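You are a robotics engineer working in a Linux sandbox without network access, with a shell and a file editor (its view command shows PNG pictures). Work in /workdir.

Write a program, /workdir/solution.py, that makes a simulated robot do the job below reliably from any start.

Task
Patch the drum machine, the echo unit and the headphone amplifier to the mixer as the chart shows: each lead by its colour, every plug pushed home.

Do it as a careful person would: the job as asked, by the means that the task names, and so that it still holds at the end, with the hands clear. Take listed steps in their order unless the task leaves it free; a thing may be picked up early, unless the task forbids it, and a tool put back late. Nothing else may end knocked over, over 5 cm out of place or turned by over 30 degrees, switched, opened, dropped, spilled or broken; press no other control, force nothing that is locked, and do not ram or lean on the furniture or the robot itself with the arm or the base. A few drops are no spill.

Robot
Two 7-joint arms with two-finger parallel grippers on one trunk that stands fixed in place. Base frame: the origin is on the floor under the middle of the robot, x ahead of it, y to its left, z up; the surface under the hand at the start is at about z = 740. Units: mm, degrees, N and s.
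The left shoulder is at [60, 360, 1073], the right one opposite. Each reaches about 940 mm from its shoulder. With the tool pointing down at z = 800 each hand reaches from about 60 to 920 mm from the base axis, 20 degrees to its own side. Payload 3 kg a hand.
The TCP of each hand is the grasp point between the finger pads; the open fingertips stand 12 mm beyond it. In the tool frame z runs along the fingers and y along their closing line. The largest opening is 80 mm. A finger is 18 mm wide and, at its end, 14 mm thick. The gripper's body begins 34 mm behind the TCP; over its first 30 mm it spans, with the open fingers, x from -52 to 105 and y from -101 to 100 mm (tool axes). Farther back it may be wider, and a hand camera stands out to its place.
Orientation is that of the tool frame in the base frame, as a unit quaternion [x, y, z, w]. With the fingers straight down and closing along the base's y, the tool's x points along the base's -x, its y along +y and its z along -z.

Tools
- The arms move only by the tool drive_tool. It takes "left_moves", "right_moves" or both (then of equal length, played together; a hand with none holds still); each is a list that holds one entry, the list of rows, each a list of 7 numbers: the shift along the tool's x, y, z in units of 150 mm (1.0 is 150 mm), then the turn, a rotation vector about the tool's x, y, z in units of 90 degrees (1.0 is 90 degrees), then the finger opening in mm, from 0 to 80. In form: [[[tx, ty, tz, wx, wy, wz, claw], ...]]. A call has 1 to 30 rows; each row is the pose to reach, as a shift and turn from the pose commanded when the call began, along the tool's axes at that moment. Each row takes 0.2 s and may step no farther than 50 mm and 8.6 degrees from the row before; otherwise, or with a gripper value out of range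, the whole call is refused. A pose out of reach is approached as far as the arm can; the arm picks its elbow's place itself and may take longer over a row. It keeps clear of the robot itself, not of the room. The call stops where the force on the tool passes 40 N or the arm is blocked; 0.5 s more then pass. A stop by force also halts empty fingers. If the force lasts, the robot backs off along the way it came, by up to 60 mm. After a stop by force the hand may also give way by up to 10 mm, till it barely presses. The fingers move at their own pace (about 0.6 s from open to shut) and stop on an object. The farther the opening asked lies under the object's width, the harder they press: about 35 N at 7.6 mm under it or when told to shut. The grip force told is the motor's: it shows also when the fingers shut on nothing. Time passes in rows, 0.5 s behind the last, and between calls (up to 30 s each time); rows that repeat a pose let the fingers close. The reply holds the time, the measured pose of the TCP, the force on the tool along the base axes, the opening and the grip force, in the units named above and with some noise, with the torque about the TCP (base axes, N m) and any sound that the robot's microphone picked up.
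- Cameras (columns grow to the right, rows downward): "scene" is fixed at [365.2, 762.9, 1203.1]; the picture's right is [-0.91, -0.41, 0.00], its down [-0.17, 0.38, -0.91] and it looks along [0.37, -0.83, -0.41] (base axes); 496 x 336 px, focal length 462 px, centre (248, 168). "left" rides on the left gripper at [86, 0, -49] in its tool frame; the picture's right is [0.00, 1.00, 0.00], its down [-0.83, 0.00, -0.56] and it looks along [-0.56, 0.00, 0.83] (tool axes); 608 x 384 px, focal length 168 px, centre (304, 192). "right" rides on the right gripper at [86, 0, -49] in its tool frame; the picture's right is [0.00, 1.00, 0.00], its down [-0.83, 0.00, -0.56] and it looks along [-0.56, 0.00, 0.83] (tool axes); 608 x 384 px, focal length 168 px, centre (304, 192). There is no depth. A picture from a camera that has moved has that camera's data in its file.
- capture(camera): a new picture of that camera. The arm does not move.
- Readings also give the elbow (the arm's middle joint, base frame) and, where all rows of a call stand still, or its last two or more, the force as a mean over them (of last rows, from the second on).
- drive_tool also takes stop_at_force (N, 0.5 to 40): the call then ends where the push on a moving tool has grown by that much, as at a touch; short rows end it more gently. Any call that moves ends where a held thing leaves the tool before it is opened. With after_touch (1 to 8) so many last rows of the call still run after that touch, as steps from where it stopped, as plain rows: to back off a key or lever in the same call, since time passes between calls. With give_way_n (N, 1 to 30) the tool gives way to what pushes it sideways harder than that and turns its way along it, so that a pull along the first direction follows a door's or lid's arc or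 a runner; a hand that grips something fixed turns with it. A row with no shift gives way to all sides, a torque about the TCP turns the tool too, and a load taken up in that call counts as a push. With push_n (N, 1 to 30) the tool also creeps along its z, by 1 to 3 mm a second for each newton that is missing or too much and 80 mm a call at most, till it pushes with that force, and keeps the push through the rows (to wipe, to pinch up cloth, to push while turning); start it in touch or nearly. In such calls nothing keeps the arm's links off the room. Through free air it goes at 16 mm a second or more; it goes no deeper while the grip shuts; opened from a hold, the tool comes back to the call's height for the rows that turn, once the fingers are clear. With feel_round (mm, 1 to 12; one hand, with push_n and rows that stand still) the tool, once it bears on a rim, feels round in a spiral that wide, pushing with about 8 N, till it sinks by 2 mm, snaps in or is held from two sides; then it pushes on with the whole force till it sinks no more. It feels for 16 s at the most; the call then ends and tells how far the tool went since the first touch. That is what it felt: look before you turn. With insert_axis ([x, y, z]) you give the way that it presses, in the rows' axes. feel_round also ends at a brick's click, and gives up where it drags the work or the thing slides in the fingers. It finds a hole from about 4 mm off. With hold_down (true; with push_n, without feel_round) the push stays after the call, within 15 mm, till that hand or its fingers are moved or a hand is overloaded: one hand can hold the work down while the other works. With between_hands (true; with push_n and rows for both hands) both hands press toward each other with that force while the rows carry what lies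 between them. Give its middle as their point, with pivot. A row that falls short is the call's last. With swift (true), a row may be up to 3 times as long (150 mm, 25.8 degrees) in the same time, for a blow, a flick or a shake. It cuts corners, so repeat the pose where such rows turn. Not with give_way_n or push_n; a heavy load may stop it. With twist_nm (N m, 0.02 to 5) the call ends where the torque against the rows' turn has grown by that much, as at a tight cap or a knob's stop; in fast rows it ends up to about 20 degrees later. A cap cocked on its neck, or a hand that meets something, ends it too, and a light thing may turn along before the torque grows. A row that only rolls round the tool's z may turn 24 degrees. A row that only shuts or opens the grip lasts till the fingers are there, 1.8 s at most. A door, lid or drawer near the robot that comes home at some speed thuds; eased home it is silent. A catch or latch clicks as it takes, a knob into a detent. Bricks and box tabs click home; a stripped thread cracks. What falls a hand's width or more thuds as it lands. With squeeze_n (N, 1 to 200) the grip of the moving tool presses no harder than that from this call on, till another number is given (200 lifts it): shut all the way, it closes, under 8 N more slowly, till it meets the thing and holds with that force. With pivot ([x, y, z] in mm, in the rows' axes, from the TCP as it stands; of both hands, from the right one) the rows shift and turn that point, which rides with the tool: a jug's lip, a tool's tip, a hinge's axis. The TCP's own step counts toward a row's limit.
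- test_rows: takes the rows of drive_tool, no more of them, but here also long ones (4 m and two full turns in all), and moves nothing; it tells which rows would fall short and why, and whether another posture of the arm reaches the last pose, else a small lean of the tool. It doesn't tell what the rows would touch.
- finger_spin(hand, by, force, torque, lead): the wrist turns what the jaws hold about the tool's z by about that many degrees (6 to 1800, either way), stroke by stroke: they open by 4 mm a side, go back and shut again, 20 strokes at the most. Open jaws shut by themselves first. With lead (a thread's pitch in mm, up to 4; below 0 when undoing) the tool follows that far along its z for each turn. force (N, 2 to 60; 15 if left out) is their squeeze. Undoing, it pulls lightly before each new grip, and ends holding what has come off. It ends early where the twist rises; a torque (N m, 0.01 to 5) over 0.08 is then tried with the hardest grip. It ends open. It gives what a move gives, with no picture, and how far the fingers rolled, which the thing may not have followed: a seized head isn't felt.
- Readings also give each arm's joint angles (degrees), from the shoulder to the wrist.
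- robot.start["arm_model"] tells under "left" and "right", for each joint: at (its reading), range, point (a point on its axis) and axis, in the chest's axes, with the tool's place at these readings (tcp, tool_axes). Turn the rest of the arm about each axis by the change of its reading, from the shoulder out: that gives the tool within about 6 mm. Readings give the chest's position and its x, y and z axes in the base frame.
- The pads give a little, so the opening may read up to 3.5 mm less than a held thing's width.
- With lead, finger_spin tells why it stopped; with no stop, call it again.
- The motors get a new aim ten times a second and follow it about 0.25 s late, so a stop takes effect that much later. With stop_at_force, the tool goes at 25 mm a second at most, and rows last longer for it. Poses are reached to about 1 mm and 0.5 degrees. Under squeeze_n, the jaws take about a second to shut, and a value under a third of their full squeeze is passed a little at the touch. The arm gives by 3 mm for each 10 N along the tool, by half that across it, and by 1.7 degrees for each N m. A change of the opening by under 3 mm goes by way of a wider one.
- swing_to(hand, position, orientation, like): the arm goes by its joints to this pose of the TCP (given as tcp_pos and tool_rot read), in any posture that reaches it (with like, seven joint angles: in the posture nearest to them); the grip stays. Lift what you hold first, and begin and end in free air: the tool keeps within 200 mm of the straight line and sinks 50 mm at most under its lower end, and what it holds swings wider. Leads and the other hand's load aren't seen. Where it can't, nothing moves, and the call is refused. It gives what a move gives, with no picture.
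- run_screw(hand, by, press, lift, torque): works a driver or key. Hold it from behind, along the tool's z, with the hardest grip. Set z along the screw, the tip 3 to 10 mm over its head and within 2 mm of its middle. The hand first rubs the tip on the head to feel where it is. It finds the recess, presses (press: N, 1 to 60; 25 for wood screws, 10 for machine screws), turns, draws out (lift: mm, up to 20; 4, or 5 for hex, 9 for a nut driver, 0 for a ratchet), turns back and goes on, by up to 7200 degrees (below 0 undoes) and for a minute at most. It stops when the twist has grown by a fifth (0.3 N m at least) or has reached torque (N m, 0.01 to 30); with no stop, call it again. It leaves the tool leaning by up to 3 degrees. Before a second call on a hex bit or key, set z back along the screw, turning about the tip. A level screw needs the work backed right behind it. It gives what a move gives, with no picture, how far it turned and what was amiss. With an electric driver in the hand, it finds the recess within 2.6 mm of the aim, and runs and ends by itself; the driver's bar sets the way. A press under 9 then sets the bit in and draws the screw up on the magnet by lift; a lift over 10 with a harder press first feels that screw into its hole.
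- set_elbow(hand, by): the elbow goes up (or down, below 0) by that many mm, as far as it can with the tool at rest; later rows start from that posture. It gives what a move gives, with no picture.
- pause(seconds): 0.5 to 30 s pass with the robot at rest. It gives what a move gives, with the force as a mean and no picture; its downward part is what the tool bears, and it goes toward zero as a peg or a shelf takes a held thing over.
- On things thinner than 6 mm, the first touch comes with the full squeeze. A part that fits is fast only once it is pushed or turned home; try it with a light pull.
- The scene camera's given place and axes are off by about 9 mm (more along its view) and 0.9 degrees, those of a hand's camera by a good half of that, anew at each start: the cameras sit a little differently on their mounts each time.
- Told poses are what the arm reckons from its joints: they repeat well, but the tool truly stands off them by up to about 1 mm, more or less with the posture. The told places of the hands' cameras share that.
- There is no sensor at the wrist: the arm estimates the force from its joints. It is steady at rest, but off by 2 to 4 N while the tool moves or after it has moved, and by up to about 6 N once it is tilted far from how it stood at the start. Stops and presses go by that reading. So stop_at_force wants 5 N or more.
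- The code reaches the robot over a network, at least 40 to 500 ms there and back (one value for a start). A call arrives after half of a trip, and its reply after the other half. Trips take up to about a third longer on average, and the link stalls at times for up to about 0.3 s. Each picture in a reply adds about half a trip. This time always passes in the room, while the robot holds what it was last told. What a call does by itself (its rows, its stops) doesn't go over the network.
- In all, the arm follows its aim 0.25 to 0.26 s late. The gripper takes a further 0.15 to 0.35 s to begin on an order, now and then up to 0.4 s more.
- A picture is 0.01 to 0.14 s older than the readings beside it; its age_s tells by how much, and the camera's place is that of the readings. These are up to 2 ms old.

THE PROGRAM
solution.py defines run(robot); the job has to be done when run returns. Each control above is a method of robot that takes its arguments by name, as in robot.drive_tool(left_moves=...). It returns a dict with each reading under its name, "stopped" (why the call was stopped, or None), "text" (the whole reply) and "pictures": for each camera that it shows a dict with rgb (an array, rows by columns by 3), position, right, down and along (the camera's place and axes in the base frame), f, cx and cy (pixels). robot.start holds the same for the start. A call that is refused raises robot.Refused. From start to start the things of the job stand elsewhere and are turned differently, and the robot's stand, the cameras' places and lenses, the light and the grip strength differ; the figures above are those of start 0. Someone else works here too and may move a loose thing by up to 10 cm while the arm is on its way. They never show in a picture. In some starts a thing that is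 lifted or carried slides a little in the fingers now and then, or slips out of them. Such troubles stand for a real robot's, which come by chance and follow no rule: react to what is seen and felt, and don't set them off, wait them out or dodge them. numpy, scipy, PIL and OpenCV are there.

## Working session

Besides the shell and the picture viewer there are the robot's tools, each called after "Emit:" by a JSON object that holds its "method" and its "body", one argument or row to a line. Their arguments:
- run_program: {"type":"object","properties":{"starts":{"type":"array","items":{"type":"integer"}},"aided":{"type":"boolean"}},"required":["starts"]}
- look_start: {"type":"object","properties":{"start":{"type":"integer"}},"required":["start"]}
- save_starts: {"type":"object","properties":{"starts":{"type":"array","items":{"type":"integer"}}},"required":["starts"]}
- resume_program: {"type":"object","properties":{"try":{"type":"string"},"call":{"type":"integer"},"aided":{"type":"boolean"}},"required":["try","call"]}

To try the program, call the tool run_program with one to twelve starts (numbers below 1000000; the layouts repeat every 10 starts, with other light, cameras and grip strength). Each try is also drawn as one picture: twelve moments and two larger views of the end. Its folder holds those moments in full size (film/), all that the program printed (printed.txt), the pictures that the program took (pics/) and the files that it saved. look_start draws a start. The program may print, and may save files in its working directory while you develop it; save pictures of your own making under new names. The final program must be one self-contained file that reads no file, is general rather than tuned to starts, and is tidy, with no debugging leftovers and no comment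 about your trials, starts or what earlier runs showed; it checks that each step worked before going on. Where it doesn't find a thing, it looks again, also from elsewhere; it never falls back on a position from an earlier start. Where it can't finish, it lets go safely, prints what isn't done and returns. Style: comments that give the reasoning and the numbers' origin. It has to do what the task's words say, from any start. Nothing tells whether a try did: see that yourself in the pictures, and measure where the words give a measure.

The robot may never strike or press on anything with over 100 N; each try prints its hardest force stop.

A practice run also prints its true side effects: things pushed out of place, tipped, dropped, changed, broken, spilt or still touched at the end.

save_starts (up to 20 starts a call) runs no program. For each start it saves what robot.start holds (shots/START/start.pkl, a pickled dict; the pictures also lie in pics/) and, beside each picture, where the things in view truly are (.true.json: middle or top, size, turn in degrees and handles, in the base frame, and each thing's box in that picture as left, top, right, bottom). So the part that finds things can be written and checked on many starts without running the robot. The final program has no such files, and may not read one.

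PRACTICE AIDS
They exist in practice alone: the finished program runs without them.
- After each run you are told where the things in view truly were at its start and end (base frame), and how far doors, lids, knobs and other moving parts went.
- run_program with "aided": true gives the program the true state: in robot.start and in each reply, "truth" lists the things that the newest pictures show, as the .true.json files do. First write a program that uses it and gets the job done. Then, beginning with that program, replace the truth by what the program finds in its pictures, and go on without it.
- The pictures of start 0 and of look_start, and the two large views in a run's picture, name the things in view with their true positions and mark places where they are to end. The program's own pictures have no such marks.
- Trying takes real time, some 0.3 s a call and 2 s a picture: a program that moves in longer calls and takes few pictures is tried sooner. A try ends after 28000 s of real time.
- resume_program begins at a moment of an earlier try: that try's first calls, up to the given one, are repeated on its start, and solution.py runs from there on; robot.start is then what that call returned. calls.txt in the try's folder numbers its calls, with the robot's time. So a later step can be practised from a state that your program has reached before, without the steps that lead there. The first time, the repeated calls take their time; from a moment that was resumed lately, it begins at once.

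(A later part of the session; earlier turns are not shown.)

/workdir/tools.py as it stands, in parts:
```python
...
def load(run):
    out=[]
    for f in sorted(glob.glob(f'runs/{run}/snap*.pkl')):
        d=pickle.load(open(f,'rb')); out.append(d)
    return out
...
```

View /workdir/v/a.png

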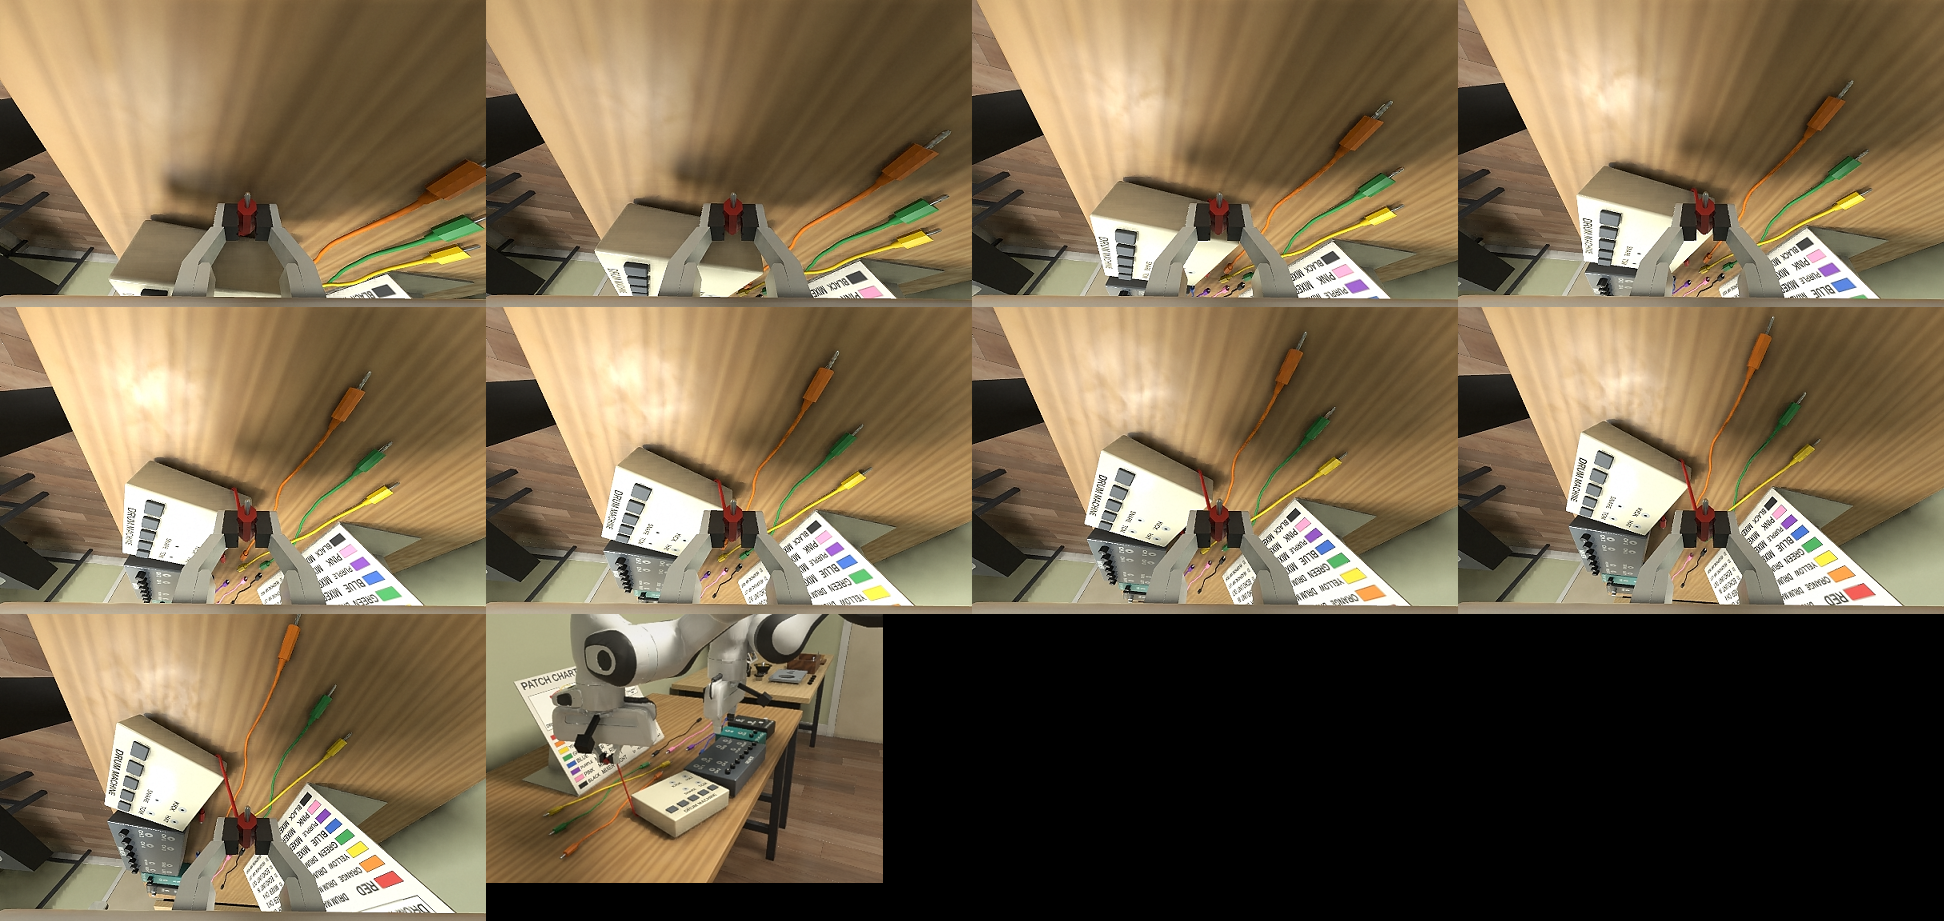

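```bash
cd /workdir
mkdir -p src; cat > src/a_base.py <<'E'
"""Patch the drum machine, the echo unit and the headphone amplifier to the mixer."""
import itertools

import cv2
import numpy as np
from scipy import ndimage
from scipy.optimize import least_squares, minimize
from scipy.spatial.transform import Rotation

UP = np.array([0.0, 0.0, 1.0])
HANDS = ("left", "right")
SIDE = {"left": 1.0, "right": -1.0}
OTHER = {"left": "right", "right": "left"}
DESK = 740.0


class Trouble(Exception):
    """A step did not work; the caller looks afresh and tries again."""


# ---------------------------------------------------------------- geometry

def unit(v):
    v = np.asarray(v, float)
    return v / np.maximum(np.linalg.norm(v, axis=-1, keepdims=True), 1e-9)


def turn(axis, degrees):
    return Rotation.from_rotvec(unit(axis) * np.radians(degrees)).as_matrix()


def heading(degrees):
    return np.array([np.cos(np.radians(degrees)), np.sin(np.radians(degrees)), 0.0])


def bearing(v):
    return np.degrees(np.arctan2(v[1], v[0]))


def tool(yaw, pitch=0.0, roll=0.0):
    """Tool axes. All zero: fingers down, camera on the robot's side. Pitch above 0 raises the camera."""
    return turn(UP, yaw) @ np.diag([-1.0, 1.0, -1.0]) @ turn([0, 1, 0], pitch) @ turn([1, 0, 0], roll)


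def grid(*axes):
    return np.stack(np.meshgrid(*axes, indexing="ij"), -1)


class View:
    """A picture with its camera's place, corrected by the camera's measured mounting error."""

    def __init__(self, picture, hand, tcp, axes, opening, mount):
        self.rgb = np.asarray(picture["rgb"], np.float32)
        self.f, self.centre = picture["f"], np.array([picture["cx"], picture["cy"]], float)
        self.told_eye = np.array(picture["position"], float)
        self.told_axes = np.column_stack([picture["right"], picture["down"], picture["along"]]).astype(float)
        self.hand, self.tcp, self.tool, self.opening = hand, tcp, axes, opening
        self.cache = {}
        self.remount(mount)

    def remount(self, mount):
        """mount: shift (mm) and turn (degrees) of the camera along its own axes."""
        self.eye = self.told_eye + self.told_axes @ mount[:3]
        self.axes = self.told_axes @ Rotation.from_rotvec(mount[3:], degrees=True).as_matrix()

    def project(self, points):
        """Pixel places (the first pixel's middle is 0); far outside for what lies behind the camera."""
        q = (np.asarray(points, float) - self.eye) @ self.axes
        uv = self.centre - 0.5 + self.f * q[..., :2] / np.maximum(q[..., 2:], 1.0)
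        return np.where(q[..., 2:] > 1.0, uv, -999.0)

    def ray(self, uv):
        xy = (np.asarray(uv, float) + 0.5 - self.centre) / self.f
        return unit(np.concatenate([xy, np.ones_like(xy[..., :1])], -1) @ self.axes.T)

    def on_level(self, uv, z):
        d = self.ray(uv)
        return self.eye + d * ((z - self.eye[2]) / np.minimum(d[..., 2], -1e-3))[..., None]

    def sample(self, image, points, outside=0.0):
        """The image's values where these points of the room show."""
        uv = np.clip(self.project(points), -999, 9999).astype(np.float32)
        count = uv[..., 0].size
        flat = np.pad(uv.reshape(-1, 2), ((0, -count % 256), (0, 0))).reshape(-1, 256, 2)
        out = cv2.remap(image, flat, None, cv2.INTER_LINEAR, borderValue=(outside,) * 4)
        return out.reshape((-1,) + image.shape[2:])[:count].reshape(uv.shape[:-1] + image.shape[2:])

    def sees(self, points, margin=4):
        uv = self.project(points)
        size = np.array(self.rgb.shape[1::-1])
        return np.all((uv > margin) & (uv < size - 1 - margin), -1)
E
cat > src/b_boxes.py <<'E'


# ---------------------------------------------------------------- the four boxes

# Panels as measured in rectified pictures, from the panel's middle: u toward the back, v to the left.
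# tint is the panel's colour as a share of the colour of its jacks' collars.
BOX_DEPTH = 136.0
PANELS = {
    "drum machine": dict(width=166.0, height=45.0, tint=(1.10, 1.10, 0.95), jacks={
        "KICK": (44.7, -16.3), "HAT": (44.7, -58.3), "SNARE": (2.3, -16.3), "TOM": (2.3, -58.3)}),
    "mixer": dict(width=238.0, height=50.5, tint=(0.50, 0.53, 0.58), jacks={
        "CH 1": (45.0, 97.0), "CH 3": (45.0, 52.0), "SEND": (45.0, -43.5), "LEFT": (45.0, -91.7),
        "CH 2": (2.0, 97.0), "CH 4": (2.0, 52.0), "RETURN": (2.0, -43.5), "RIGHT": (2.0, -91.7)}),
    "echo unit": dict(width=78.0, height=45.0, tint=(0.22, 0.66, 0.63), jacks={
        "IN": (45.0, 0.0), "OUT": (2.0, 0.0)}),
    "headphone amp": dict(width=86.0, height=45.0, tint=(0.22, 0.22, 0.23), jacks={
        "LEFT": (45.0, 0.0), "RIGHT": (2.0, 0.0)}),
}
ROW_GAP = 43.0


class Box:
    def __init__(self, name, middle, yaw):
        self.name, self.middle, self.yaw = name, np.array(middle, float), yaw
        self.panel = PANELS[name]
        self.half = np.array([BOX_DEPTH, self.panel["width"]]) / 2

    def place(self, u, v, w=0.0):
        """A point of the panel's frame in the room."""
        return self.middle + turn(UP, self.yaw) @ [u, v, w]

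    def local(self, points):
        return (np.asarray(points, float) - self.middle) @ turn(UP, self.yaw)

    def jack(self, label):
        return self.place(*self.panel["jacks"][label])

    def distance(self, points):
        """From the casing; below 0 inside it."""
        q = self.local(points)
        d = np.concatenate([np.abs(q[..., :2]) - self.half, q[..., 2:]], -1)
        return np.linalg.norm(np.maximum(d, 0), axis=-1) + np.minimum(d.max(-1), 0)

    def corners(self, grow=0.0):
        low = DESK - self.middle[2]
        return np.array([self.place(a * (self.half[0] + grow), b * (self.half[1] + grow), w)
                         for a in (-1, 1) for b in (-1, 1) for w in (low, grow)])


def grey(view):
    if "grey" not in view.cache:
        view.cache["grey"] = view.rgb.mean(2)
    return view.cache["grey"]


def jack_likeness(top_view, step):
    """A jack is a dark 5 mm hole in an evenly bright 14 mm collar; lettering is not even all round."""
    smooth = cv2.GaussianBlur(top_view, (0, 0), 0.7 / step)
    around = [ndimage.shift(smooth, 4.7 / step * heading(a)[:2], order=1, mode="nearest") for a in range(0, 360, 30)]
    low, high = np.min(around, 0), np.max(around, 0)
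    return (low - smooth - 0.5 * (high - low)) / (high + 20.0)


def find_jacks(view, z, middle, reach, step=1.0):
    """Jacks on the level z within reach (x, y) of middle."""
    points = grid(np.arange(-reach[0], reach[0], step), np.arange(-reach[1], reach[1], step), [0.0])[:, :, 0]
    points = points + [middle[0], middle[1], z]
    score = jack_likeness(view.sample(grey(view), points), step)
    return points[(score > 0.04) & (score == ndimage.maximum_filter(score, int(9 / step)))]


def centre_jack(view, guess, reach=5.0):
    """The hole's middle on the level of guess, to a tenth of a millimetre or two, or None."""
    step = 0.25
    span = np.arange(-reach - 5, reach + 5.01, step)
    points = grid(span, span, [0.0])[:, :, 0] + guess
    if not view.sees(points[::len(span) - 1, ::len(span) - 1]).all():
        return None
    radius = np.linalg.norm(grid(*[np.arange(-5, 5.01, step)] * 2), axis=-1)
    pattern = cv2.GaussianBlur((radius > 2.3).astype(np.float32), (0, 0), 0.8 / step)
    match = cv2.matchTemplate(view.sample(grey(view), points), pattern, cv2.TM_CCOEFF_NORMED,
                              mask=(radius <= 5).astype(np.float32))
    match = np.nan_to_num(match, nan=0.0, posinf=0.0, neginf=0.0)
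    peak = np.unravel_index(match.argmax(), match.shape)
    if match[peak] < 0.75 or min(peak) == 0 or max(peak) == len(match) - 1:
        return None
    weight = np.maximum(match - 0.93 * match[peak], 0)
    weight[np.linalg.norm(grid(*[np.arange(len(match))] * 2) - peak, axis=-1) > 6] = 0
    return guess + np.append(np.array(ndimage.center_of_mass(weight)) * step - reach, 0.0)


def collar_colour(view, jack):
    return np.median(view.sample(view.rgb, [jack + 4.7 * heading(a) for a in range(0, 360, 45)]), 0)


def panel_name(view, back, front):
    """Which box a column of two jacks belongs to, by the panel's colour beside them."""
    side = np.cross(UP, unit(back - front))
    beside = [j + s * side for j in (back, front) for s in (-14, -11, 11, 14)]
    tint = np.median(view.sample(view.rgb, beside), 0) / (collar_colour(view, back) + 1)

    def unlike(name):
        d = np.log(tint + 0.05) - np.log(np.array(PANELS[name]["tint"]) + 0.05)
        return abs(d.mean()) + 2 * d.std()
    name = min(PANELS, key=unlike)
    return name if unlike(name) < 0.7 else None


def fit_box(name, found):
    """The panel's pose that puts its jacks on the places found, {label: point}."""
    model = np.array([complex(*PANELS[name]["jacks"][label]) for label in found])
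    seen = np.array([complex(*p[:2]) for p in found.values()])
    spin = np.vdot(model - model.mean(), seen - seen.mean())
    middle = seen.mean() - model.mean() * spin / abs(spin)
    return Box(name, [middle.real, middle.imag, np.mean([p[2] for p in found.values()])], np.degrees(np.angle(spin)))


def find_boxes(views):
    """Each column of two jacks proposes a pose for its box; the pose that explains most jacks wins."""
    best = {}
    for view in views:
        jacks = find_jacks(view, DESK + 47, view.eye + [90, 0, 0], (190, 330))
        for back, front in itertools.permutations(jacks, 2):
            d = back - front
            name = abs(np.linalg.norm(d) - ROW_GAP) < 5 and abs(bearing(d)) < 35 and panel_name(view, back, front)
            if not name:
                continue
            labels = list(PANELS[name]["jacks"])
            for first, second in zip(labels, labels[len(labels) // 2:]):
                found = {first: back, second: front}
                for _ in range(3):
                    box = fit_box(name, found)
                    for label in labels:
                        gaps = np.linalg.norm(jacks - box.jack(label), axis=1)
                        if gaps.min() < 9:
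                            found[label] = jacks[gaps.argmin()]
                merit = len(found) - np.linalg.norm(box.middle - view.eye) / 1000
                if len(found) > len(labels) / 2 and merit > best.get(name, (0,))[0]:
                    best[name] = (merit, box)
    return {name: box for name, (_, box) in best.items()}


def calibrate(views, boxes):
    """Fit both cameras' mounting errors and the boxes' poses to the jacks seen from all sides."""
    names = list(boxes)
    x = np.concatenate([np.zeros(12)] + [[*boxes[n].middle, boxes[n].yaw] for n in names])
    # The mounts are off by some 5 mm and half a degree, more along the view.
    spread = np.tile([4.0, 4.0, 8.0, 0.7, 0.7, 0.7], 2)

    def unpack(x):
        for view in views:
            view.remount(x[:6] if view.hand == "left" else x[6:12])
        return {n: Box(n, p[:3], p[3]) for n, p in zip(names, x[12:].reshape(-1, 4))}

    def misfit(x):
        now = unpack(x)
        jacks = {(n, label): now[n].jack(label) for n in names for label in PANELS[n]["jacks"]}
        pixels = [view.project(jacks[key]) - uv for view, key, uv in sights]
        return np.concatenate(pixels + [0.3 * x[:12] / spread])

    for reach, slack in ((14.0, 3.0), (7.0, 1.0), (3.0, 0.3)):
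        now, sights = unpack(x), []
        for view, n in itertools.product(views, names):
            for label in PANELS[n]["jacks"]:
                guess = now[n].jack(label)
                sight = guess - view.eye
                if np.linalg.norm(sight) < 330 and unit(sight)[2] < -0.4:
                    hole = centre_jack(view, guess, reach)
                    if hole is not None:
                        sights.append((view, (n, label), view.project(hole)))
        if len(sights) < 30:
            raise Trouble("too few jacks seen to set up the cameras")
        x = least_squares(misfit, x, loss="cauchy", f_scale=slack, max_nfev=25).x
    error = np.median(np.linalg.norm(misfit(x)[:-12].reshape(-1, 2), axis=1))
    if error > 0.8:
        raise Trouble("the pictures of the jacks do not agree")
    return {"left": x[:6], "right": x[6:12]}, unpack(x), error, sights
E
cat > dev.py <<'E'
import glob,pickle,time
exec(''.join(open(f).read() for f in sorted(glob.glob('src/*.py'))))
np.set_printoptions(precision=2,suppress=True,linewidth=170)
def mkview(d,mount=None):
    h=d['cam']; s=d['state']
    return View(d['pic'],h,np.array(s[h+'_tcp_pos']),Rotation.from_quat(s[h+'_tool_rot']).as_matrix(),s[h+'_grip_width'],np.zeros(6) if mount is None else mount[h])
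def loadviews(run,mount=None):
    return [mkview(d,mount) for d in (pickle.load(open(f,'rb')) for f in sorted(glob.glob(f'runs/{run}/snap*.pkl'))) if d['cam']!='scene']
def save(f,rgb): cv2.imwrite(f,np.ascontiguousarray(np.clip(rgb,0,255).astype(np.uint8)[...,::-1]))
def ortho(v,z,x0,x1,y0,y1,s=1.,im=None):
    return v.sample(v.rgb if im is None else im,grid(np.arange(x1,x0,-s),np.arange(y1,y0,-s),[z])[:,:,0])
E
cat > t2.py <<'E'
exec(open('dev.py').read())
out={}
for s in range(10):
    V=loadviews(f'004_start{s}'); t=time.time()
    B=find_boxes([V[2],V[1]])
    if len(B)<4: print(s,'only',list(B)); B=find_boxes(V[:4])
    m,B,e,si=calibrate(V,B)
    print(s,m['left'],m['right'],round(e,2),len(si),round(time.time()-t,1))
    print('   ',[(b.middle.round(1).tolist(),round(float(b.yaw),1)) for b in (B[n] for n in PANELS)])
    out[s]=(m,{n:(b.middle,b.yaw) for n,b in B.items()})
    for v,k,uv in si: out.setdefault(k,[]).append(B[k[0]].local(v.on_level(uv,B[k[0]].middle[2]))[:2])
for k in out:
    if type(k)==tuple: print(k,np.median(out[k],0),np.std(out[k],0))
pickle.dump(out,open('cal.pkl','wb'))
E
python3 t2.py
```

```text
0 [-1.42 -1.64  1.86  0.03 -0.43 -0.39] [  1.13   2.53 -10.16  -0.4    0.03   0.09] 0.24 111 2.9
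    [([658.7, 136.0, 786.1], -3.9), ([642.4, -102.6, 790.6], -3.4), ([662.4, -287.5, 785.4], -4.4), ([663.2, -398.0, 785.2], -5.4)]
1 [ 4.04  1.51 -2.17  0.55  0.11 -0.67] [ 0.86  3.1   3.25 -0.05  0.85 -0.43] 0.22 112 3.8
    [([648.6, 122.6, 785.4], 1.1), ([639.9, -101.0, 790.0], -0.0), ([646.7, -288.1, 785.3], 1.6), ([651.9, -388.4, 785.2], 5.2)]
2 [ 0.51 -2.64 -0.52  0.3  -0.22 -0.15] [-1.83 -3.54  5.86  0.42 -0.08  0.36] 0.24 108 3.0
    [([653.3, 183.6, 785.8], -8.2), ([643.8, -57.9, 790.2], -2.8), ([652.9, -244.8, 785.2], -3.4), ([651.4, -340.5, 785.3], -1.7)]
3 [-1.91 -7.65  2.59 -0.23 -0.05 -0.06] [ 5.03 -3.58 -0.71  0.41  0.55  0.31] 0.23 109 3.0
    [([653.8, 223.0, 785.1], -1.2), ([655.2, -7.4, 790.1], 1.2), ([652.6, -190.3, 785.4], 0.9), ([663.3, -290.7, 785.2], -1.8)]
4 [-5.07  1.32  5.62 -0.15 -0.   -0.2 ] [ 5.52  0.1   1.87 -0.48  0.26  0.56] 0.26 110 2.8
    [([665.6, 235.9, 785.3], -2.7), ([642.4, -2.7, 790.2], -4.8), ([633.6, -185.9, 785.3], -0.3), ([647.3, -300.0, 784.9], 0.1)]
5 [  2.2   -3.13 -11.18   0.03   0.14  -0.  ] [ 1.69  1.49  2.35 -0.54 -0.2  -0.22] 0.19 105 3.3
    [([643.9, 93.2, 785.4], -2.0), ([656.1, -147.6, 790.2], -2.4), ([652.4, -336.4, 785.2], -2.2), ([642.5, -432.5, 785.3], -2.7)]
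6 [ 0.57  1.56 -6.88 -0.1  -0.11  0.24] [ 1.97 -1.78 -5.44  0.5   0.39 -0.22] 0.33 115 3.2
    [([656.6, 136.0, 784.6], -7.7), ([654.3, -104.3, 790.1], 1.2), ([634.6, -287.0, 784.9], 3.6), ([653.4, -394.1, 784.7], -8.3)]
7 [-2.49  2.77 12.83  0.42 -0.6   0.51] [ 2.01 -4.91 -6.42 -0.2   0.48 -0.3 ] 0.24 104 2.4
    [([644.9, 75.8, 785.2], 3.6), ([640.2, -151.6, 790.5], -0.0), ([640.1, -340.2, 785.6], 0.0), ([637.8, -449.3, 785.6], 3.8)]
8 [-0.06 -1.96 -0.35 -0.48  0.32  0.06] [ 3.92 -1.68 -5.5   0.08  0.18  0.22] 0.21 114 2.8
    [([639.8, 132.9, 785.8], -5.5), ([639.9, -101.4, 790.3], -0.0), ([673.9, -281.9, 785.3], 1.1), ([637.8, -397.0, 785.2], -2.1)]
9 [-0.48 -2.37  5.15 -0.3  -0.25  0.44] [-2.33  1.46  5.84  0.31  0.01 -0.19] 0.23 103 2.9
    [([633.8, 91.3, 784.9], 1.9), ([641.7, -148.0, 790.1], -0.3), ([647.9, -336.4, 785.4], 2.8), ([652.1, -437.3, 785.4], -3.2)]
('mixer', 'CH 2') [ 1.97 96.84] [0.35 0.35]
('drum machine', 'KICK') [ 44.94 -16.28] [0.33 0.4 ]
('drum machine', 'HAT') [ 44.96 -58.25] [0.35 0.29]
('drum machine', 'SNARE') [  1.97 -16.29] [0.33 0.37]
('drum machine', 'TOM') [  2.04 -58.3 ] [0.25 0.26]
('mixer', 'CH 1') [44.99 96.84] [0.34 0.37]
('mixer', 'CH 3') [45.02 51.79] [0.22 0.36]
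('mixer', 'SEND') [ 45.02 -43.46] [0.24 0.25]
('mixer', 'LEFT') [ 45.01 -91.52] [0.2  0.22]
('mixer', 'CH 4') [ 2.   51.78] [0.22 0.31]
('mixer', 'RETURN') [  1.98 -43.44] [0.25 0.27]
('mixer', 'RIGHT') [  2.  -91.5] [0.2  0.23]
('headphone amp', 'LEFT') [45.02  0.01] [0.21 0.26]
('headphone amp', 'RIGHT') [ 2. -0.] [0.21 0.25]
('echo unit', 'IN') [45.    0.01] [0.21 0.25]
('echo unit', 'OUT') [1.99 0.01] [0.18 0.17]
```

```bash
cd /workdir && ls -la && cat src/a_base.py
```

```text
total 136
drwxr-xr-x  8 agent agent  4096 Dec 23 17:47 .
drwxr-xr-x 22 root  root   4096 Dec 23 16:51 ..
-rw-r--r--  1 agent agent 55408 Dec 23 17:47 cal.pkl
-rw-r--r--  1 agent agent   631 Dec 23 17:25 cal0.pkl
-rw-r--r--  1 agent agent  3540 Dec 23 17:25 cal0.py
-rw-r--r--  1 agent agent   419 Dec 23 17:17 crop.py
-rw-r--r--  1 agent agent   791 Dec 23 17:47 dev.py
-rw-r--r--  1 agent agent   970 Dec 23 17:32 kin.py
-rw-r--r--  1 agent agent  3060 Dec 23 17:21 lib0.py
-rw-r--r--  1 agent agent   565 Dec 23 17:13 mont.py
drwxr-xr-x  2 agent agent  4096 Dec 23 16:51 pics
drwxr-xr-x 18 agent agent  4096 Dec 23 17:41 runs
drwxr-xr-x 12 agent agent  4096 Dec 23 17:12 shots
-rw-r--r--  1 agent agent  3732 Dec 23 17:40 solution.py
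drwxr-xr-x  2 agent agent  4096 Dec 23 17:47 src
drwxr-xr-x  3 agent agent  4096 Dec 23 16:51 start0
-rw-r--r--  1 agent agent   757 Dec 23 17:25 t1.py
-rw-r--r--  1 agent agent   682 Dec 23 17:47 t2.py
-rw-r--r--  1 agent agent  1225 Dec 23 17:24 tools.py
drwxr-xr-x  2 agent agent  4096 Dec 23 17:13 v
"""Patch the drum machine, the echo unit and the headphone amplifier to the mixer."""
import itertools

import cv2
import numpy as np
from scipy import ndimage
from scipy.optimize import least_squares, minimize
from scipy.spatial.transform import Rotation

UP = np.array([0.0, 0.0, 1.0])
HANDS = ("left", "right")
SIDE = {"left": 1.0, "right": -1.0}
OTHER = {"left": "right", "right": "left"}
DESK = 740.0


class Trouble(Exception):
    """A step did not work; the caller looks afresh and tries again."""


# ---------------------------------------------------------------- geometry

def unit(v):
    v = np.asarray(v, float)
    return v / np.maximum(np.linalg.norm(v, axis=-1, keepdims=True), 1e-9)


def turn(axis, degrees):
    return Rotation.from_rotvec(unit(axis) * np.radians(degrees)).as_matrix()


def heading(degrees):
    return np.array([np.cos(np.radians(degrees)), np.sin(np.radians(degrees)), 0.0])


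def bearing(v):
    return np.degrees(np.arctan2(v[1], v[0]))


def tool(yaw, pitch=0.0, roll=0.0):
    """Tool axes. All zero: fingers down, camera on the robot's side. Pitch above 0 raises the camera."""
    return turn(UP, yaw) @ np.diag([-1.0, 1.0, -1.0]) @ turn([0, 1, 0], pitch) @ turn([1, 0, 0], roll)


def grid(*axes):
    return np.stack(np.meshgrid(*axes, indexing="ij"), -1)


class View:
    """A picture with its camera's place, corrected by the camera's measured mounting error."""

    def __init__(self, picture, hand, tcp, axes, opening, mount):
        self.rgb = np.asarray(picture["rgb"], np.float32)
        self.f, self.centre = picture["f"], np.array([picture["cx"], picture["cy"]], float)
        self.told_eye = np.array(picture["position"], float)
        self.told_axes = np.column_stack([picture["right"], picture["down"], picture["along"]]).astype(float)
        self.hand, self.tcp, self.tool, self.opening = hand, tcp, axes, opening
        self.cache = {}
        self.remount(mount)

    def remount(self, mount):
        """mount: shift (mm) and turn (degrees) of the camera along its own axes."""
        self.eye = self.told_eye + self.told_axes @ mount[:3]
        self.axes = self.told_axes @ Rotation.from_rotvec(mount[3:], degrees=True).as_matrix()

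    def project(self, points):
        """Pixel places (the first pixel's middle is 0); far outside for what lies behind the camera."""
        q = (np.asarray(points, float) - self.eye) @ self.axes
        uv = self.centre - 0.5 + self.f * q[..., :2] / np.maximum(q[..., 2:], 1.0)
        return np.where(q[..., 2:] > 1.0, uv, -999.0)

    def ray(self, uv):
        xy = (np.asarray(uv, float) + 0.5 - self.centre) / self.f
        return unit(np.concatenate([xy, np.ones_like(xy[..., :1])], -1) @ self.axes.T)

    def on_level(self, uv, z):
        d = self.ray(uv)
        return self.eye + d * ((z - self.eye[2]) / np.minimum(d[..., 2], -1e-3))[..., None]

    def sample(self, image, points, outside=0.0):
        """The image's values where these points of the room show."""
        uv = np.clip(self.project(points), -999, 9999).astype(np.float32)
        count = uv[..., 0].size
        flat = np.pad(uv.reshape(-1, 2), ((0, -count % 256), (0, 0))).reshape(-1, 256, 2)
        out = cv2.remap(image, flat, None, cv2.INTER_LINEAR, borderValue=(outside,) * 4)
        return out.reshape((-1,) + image.shape[2:])[:count].reshape(uv.shape[:-1] + image.shape[2:])

    def sees(self, points, margin=4):
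        uv = self.project(points)
        size = np.array(self.rgb.shape[1::-1])
        return np.all((uv > margin) & (uv < size - 1 - margin), -1)
```

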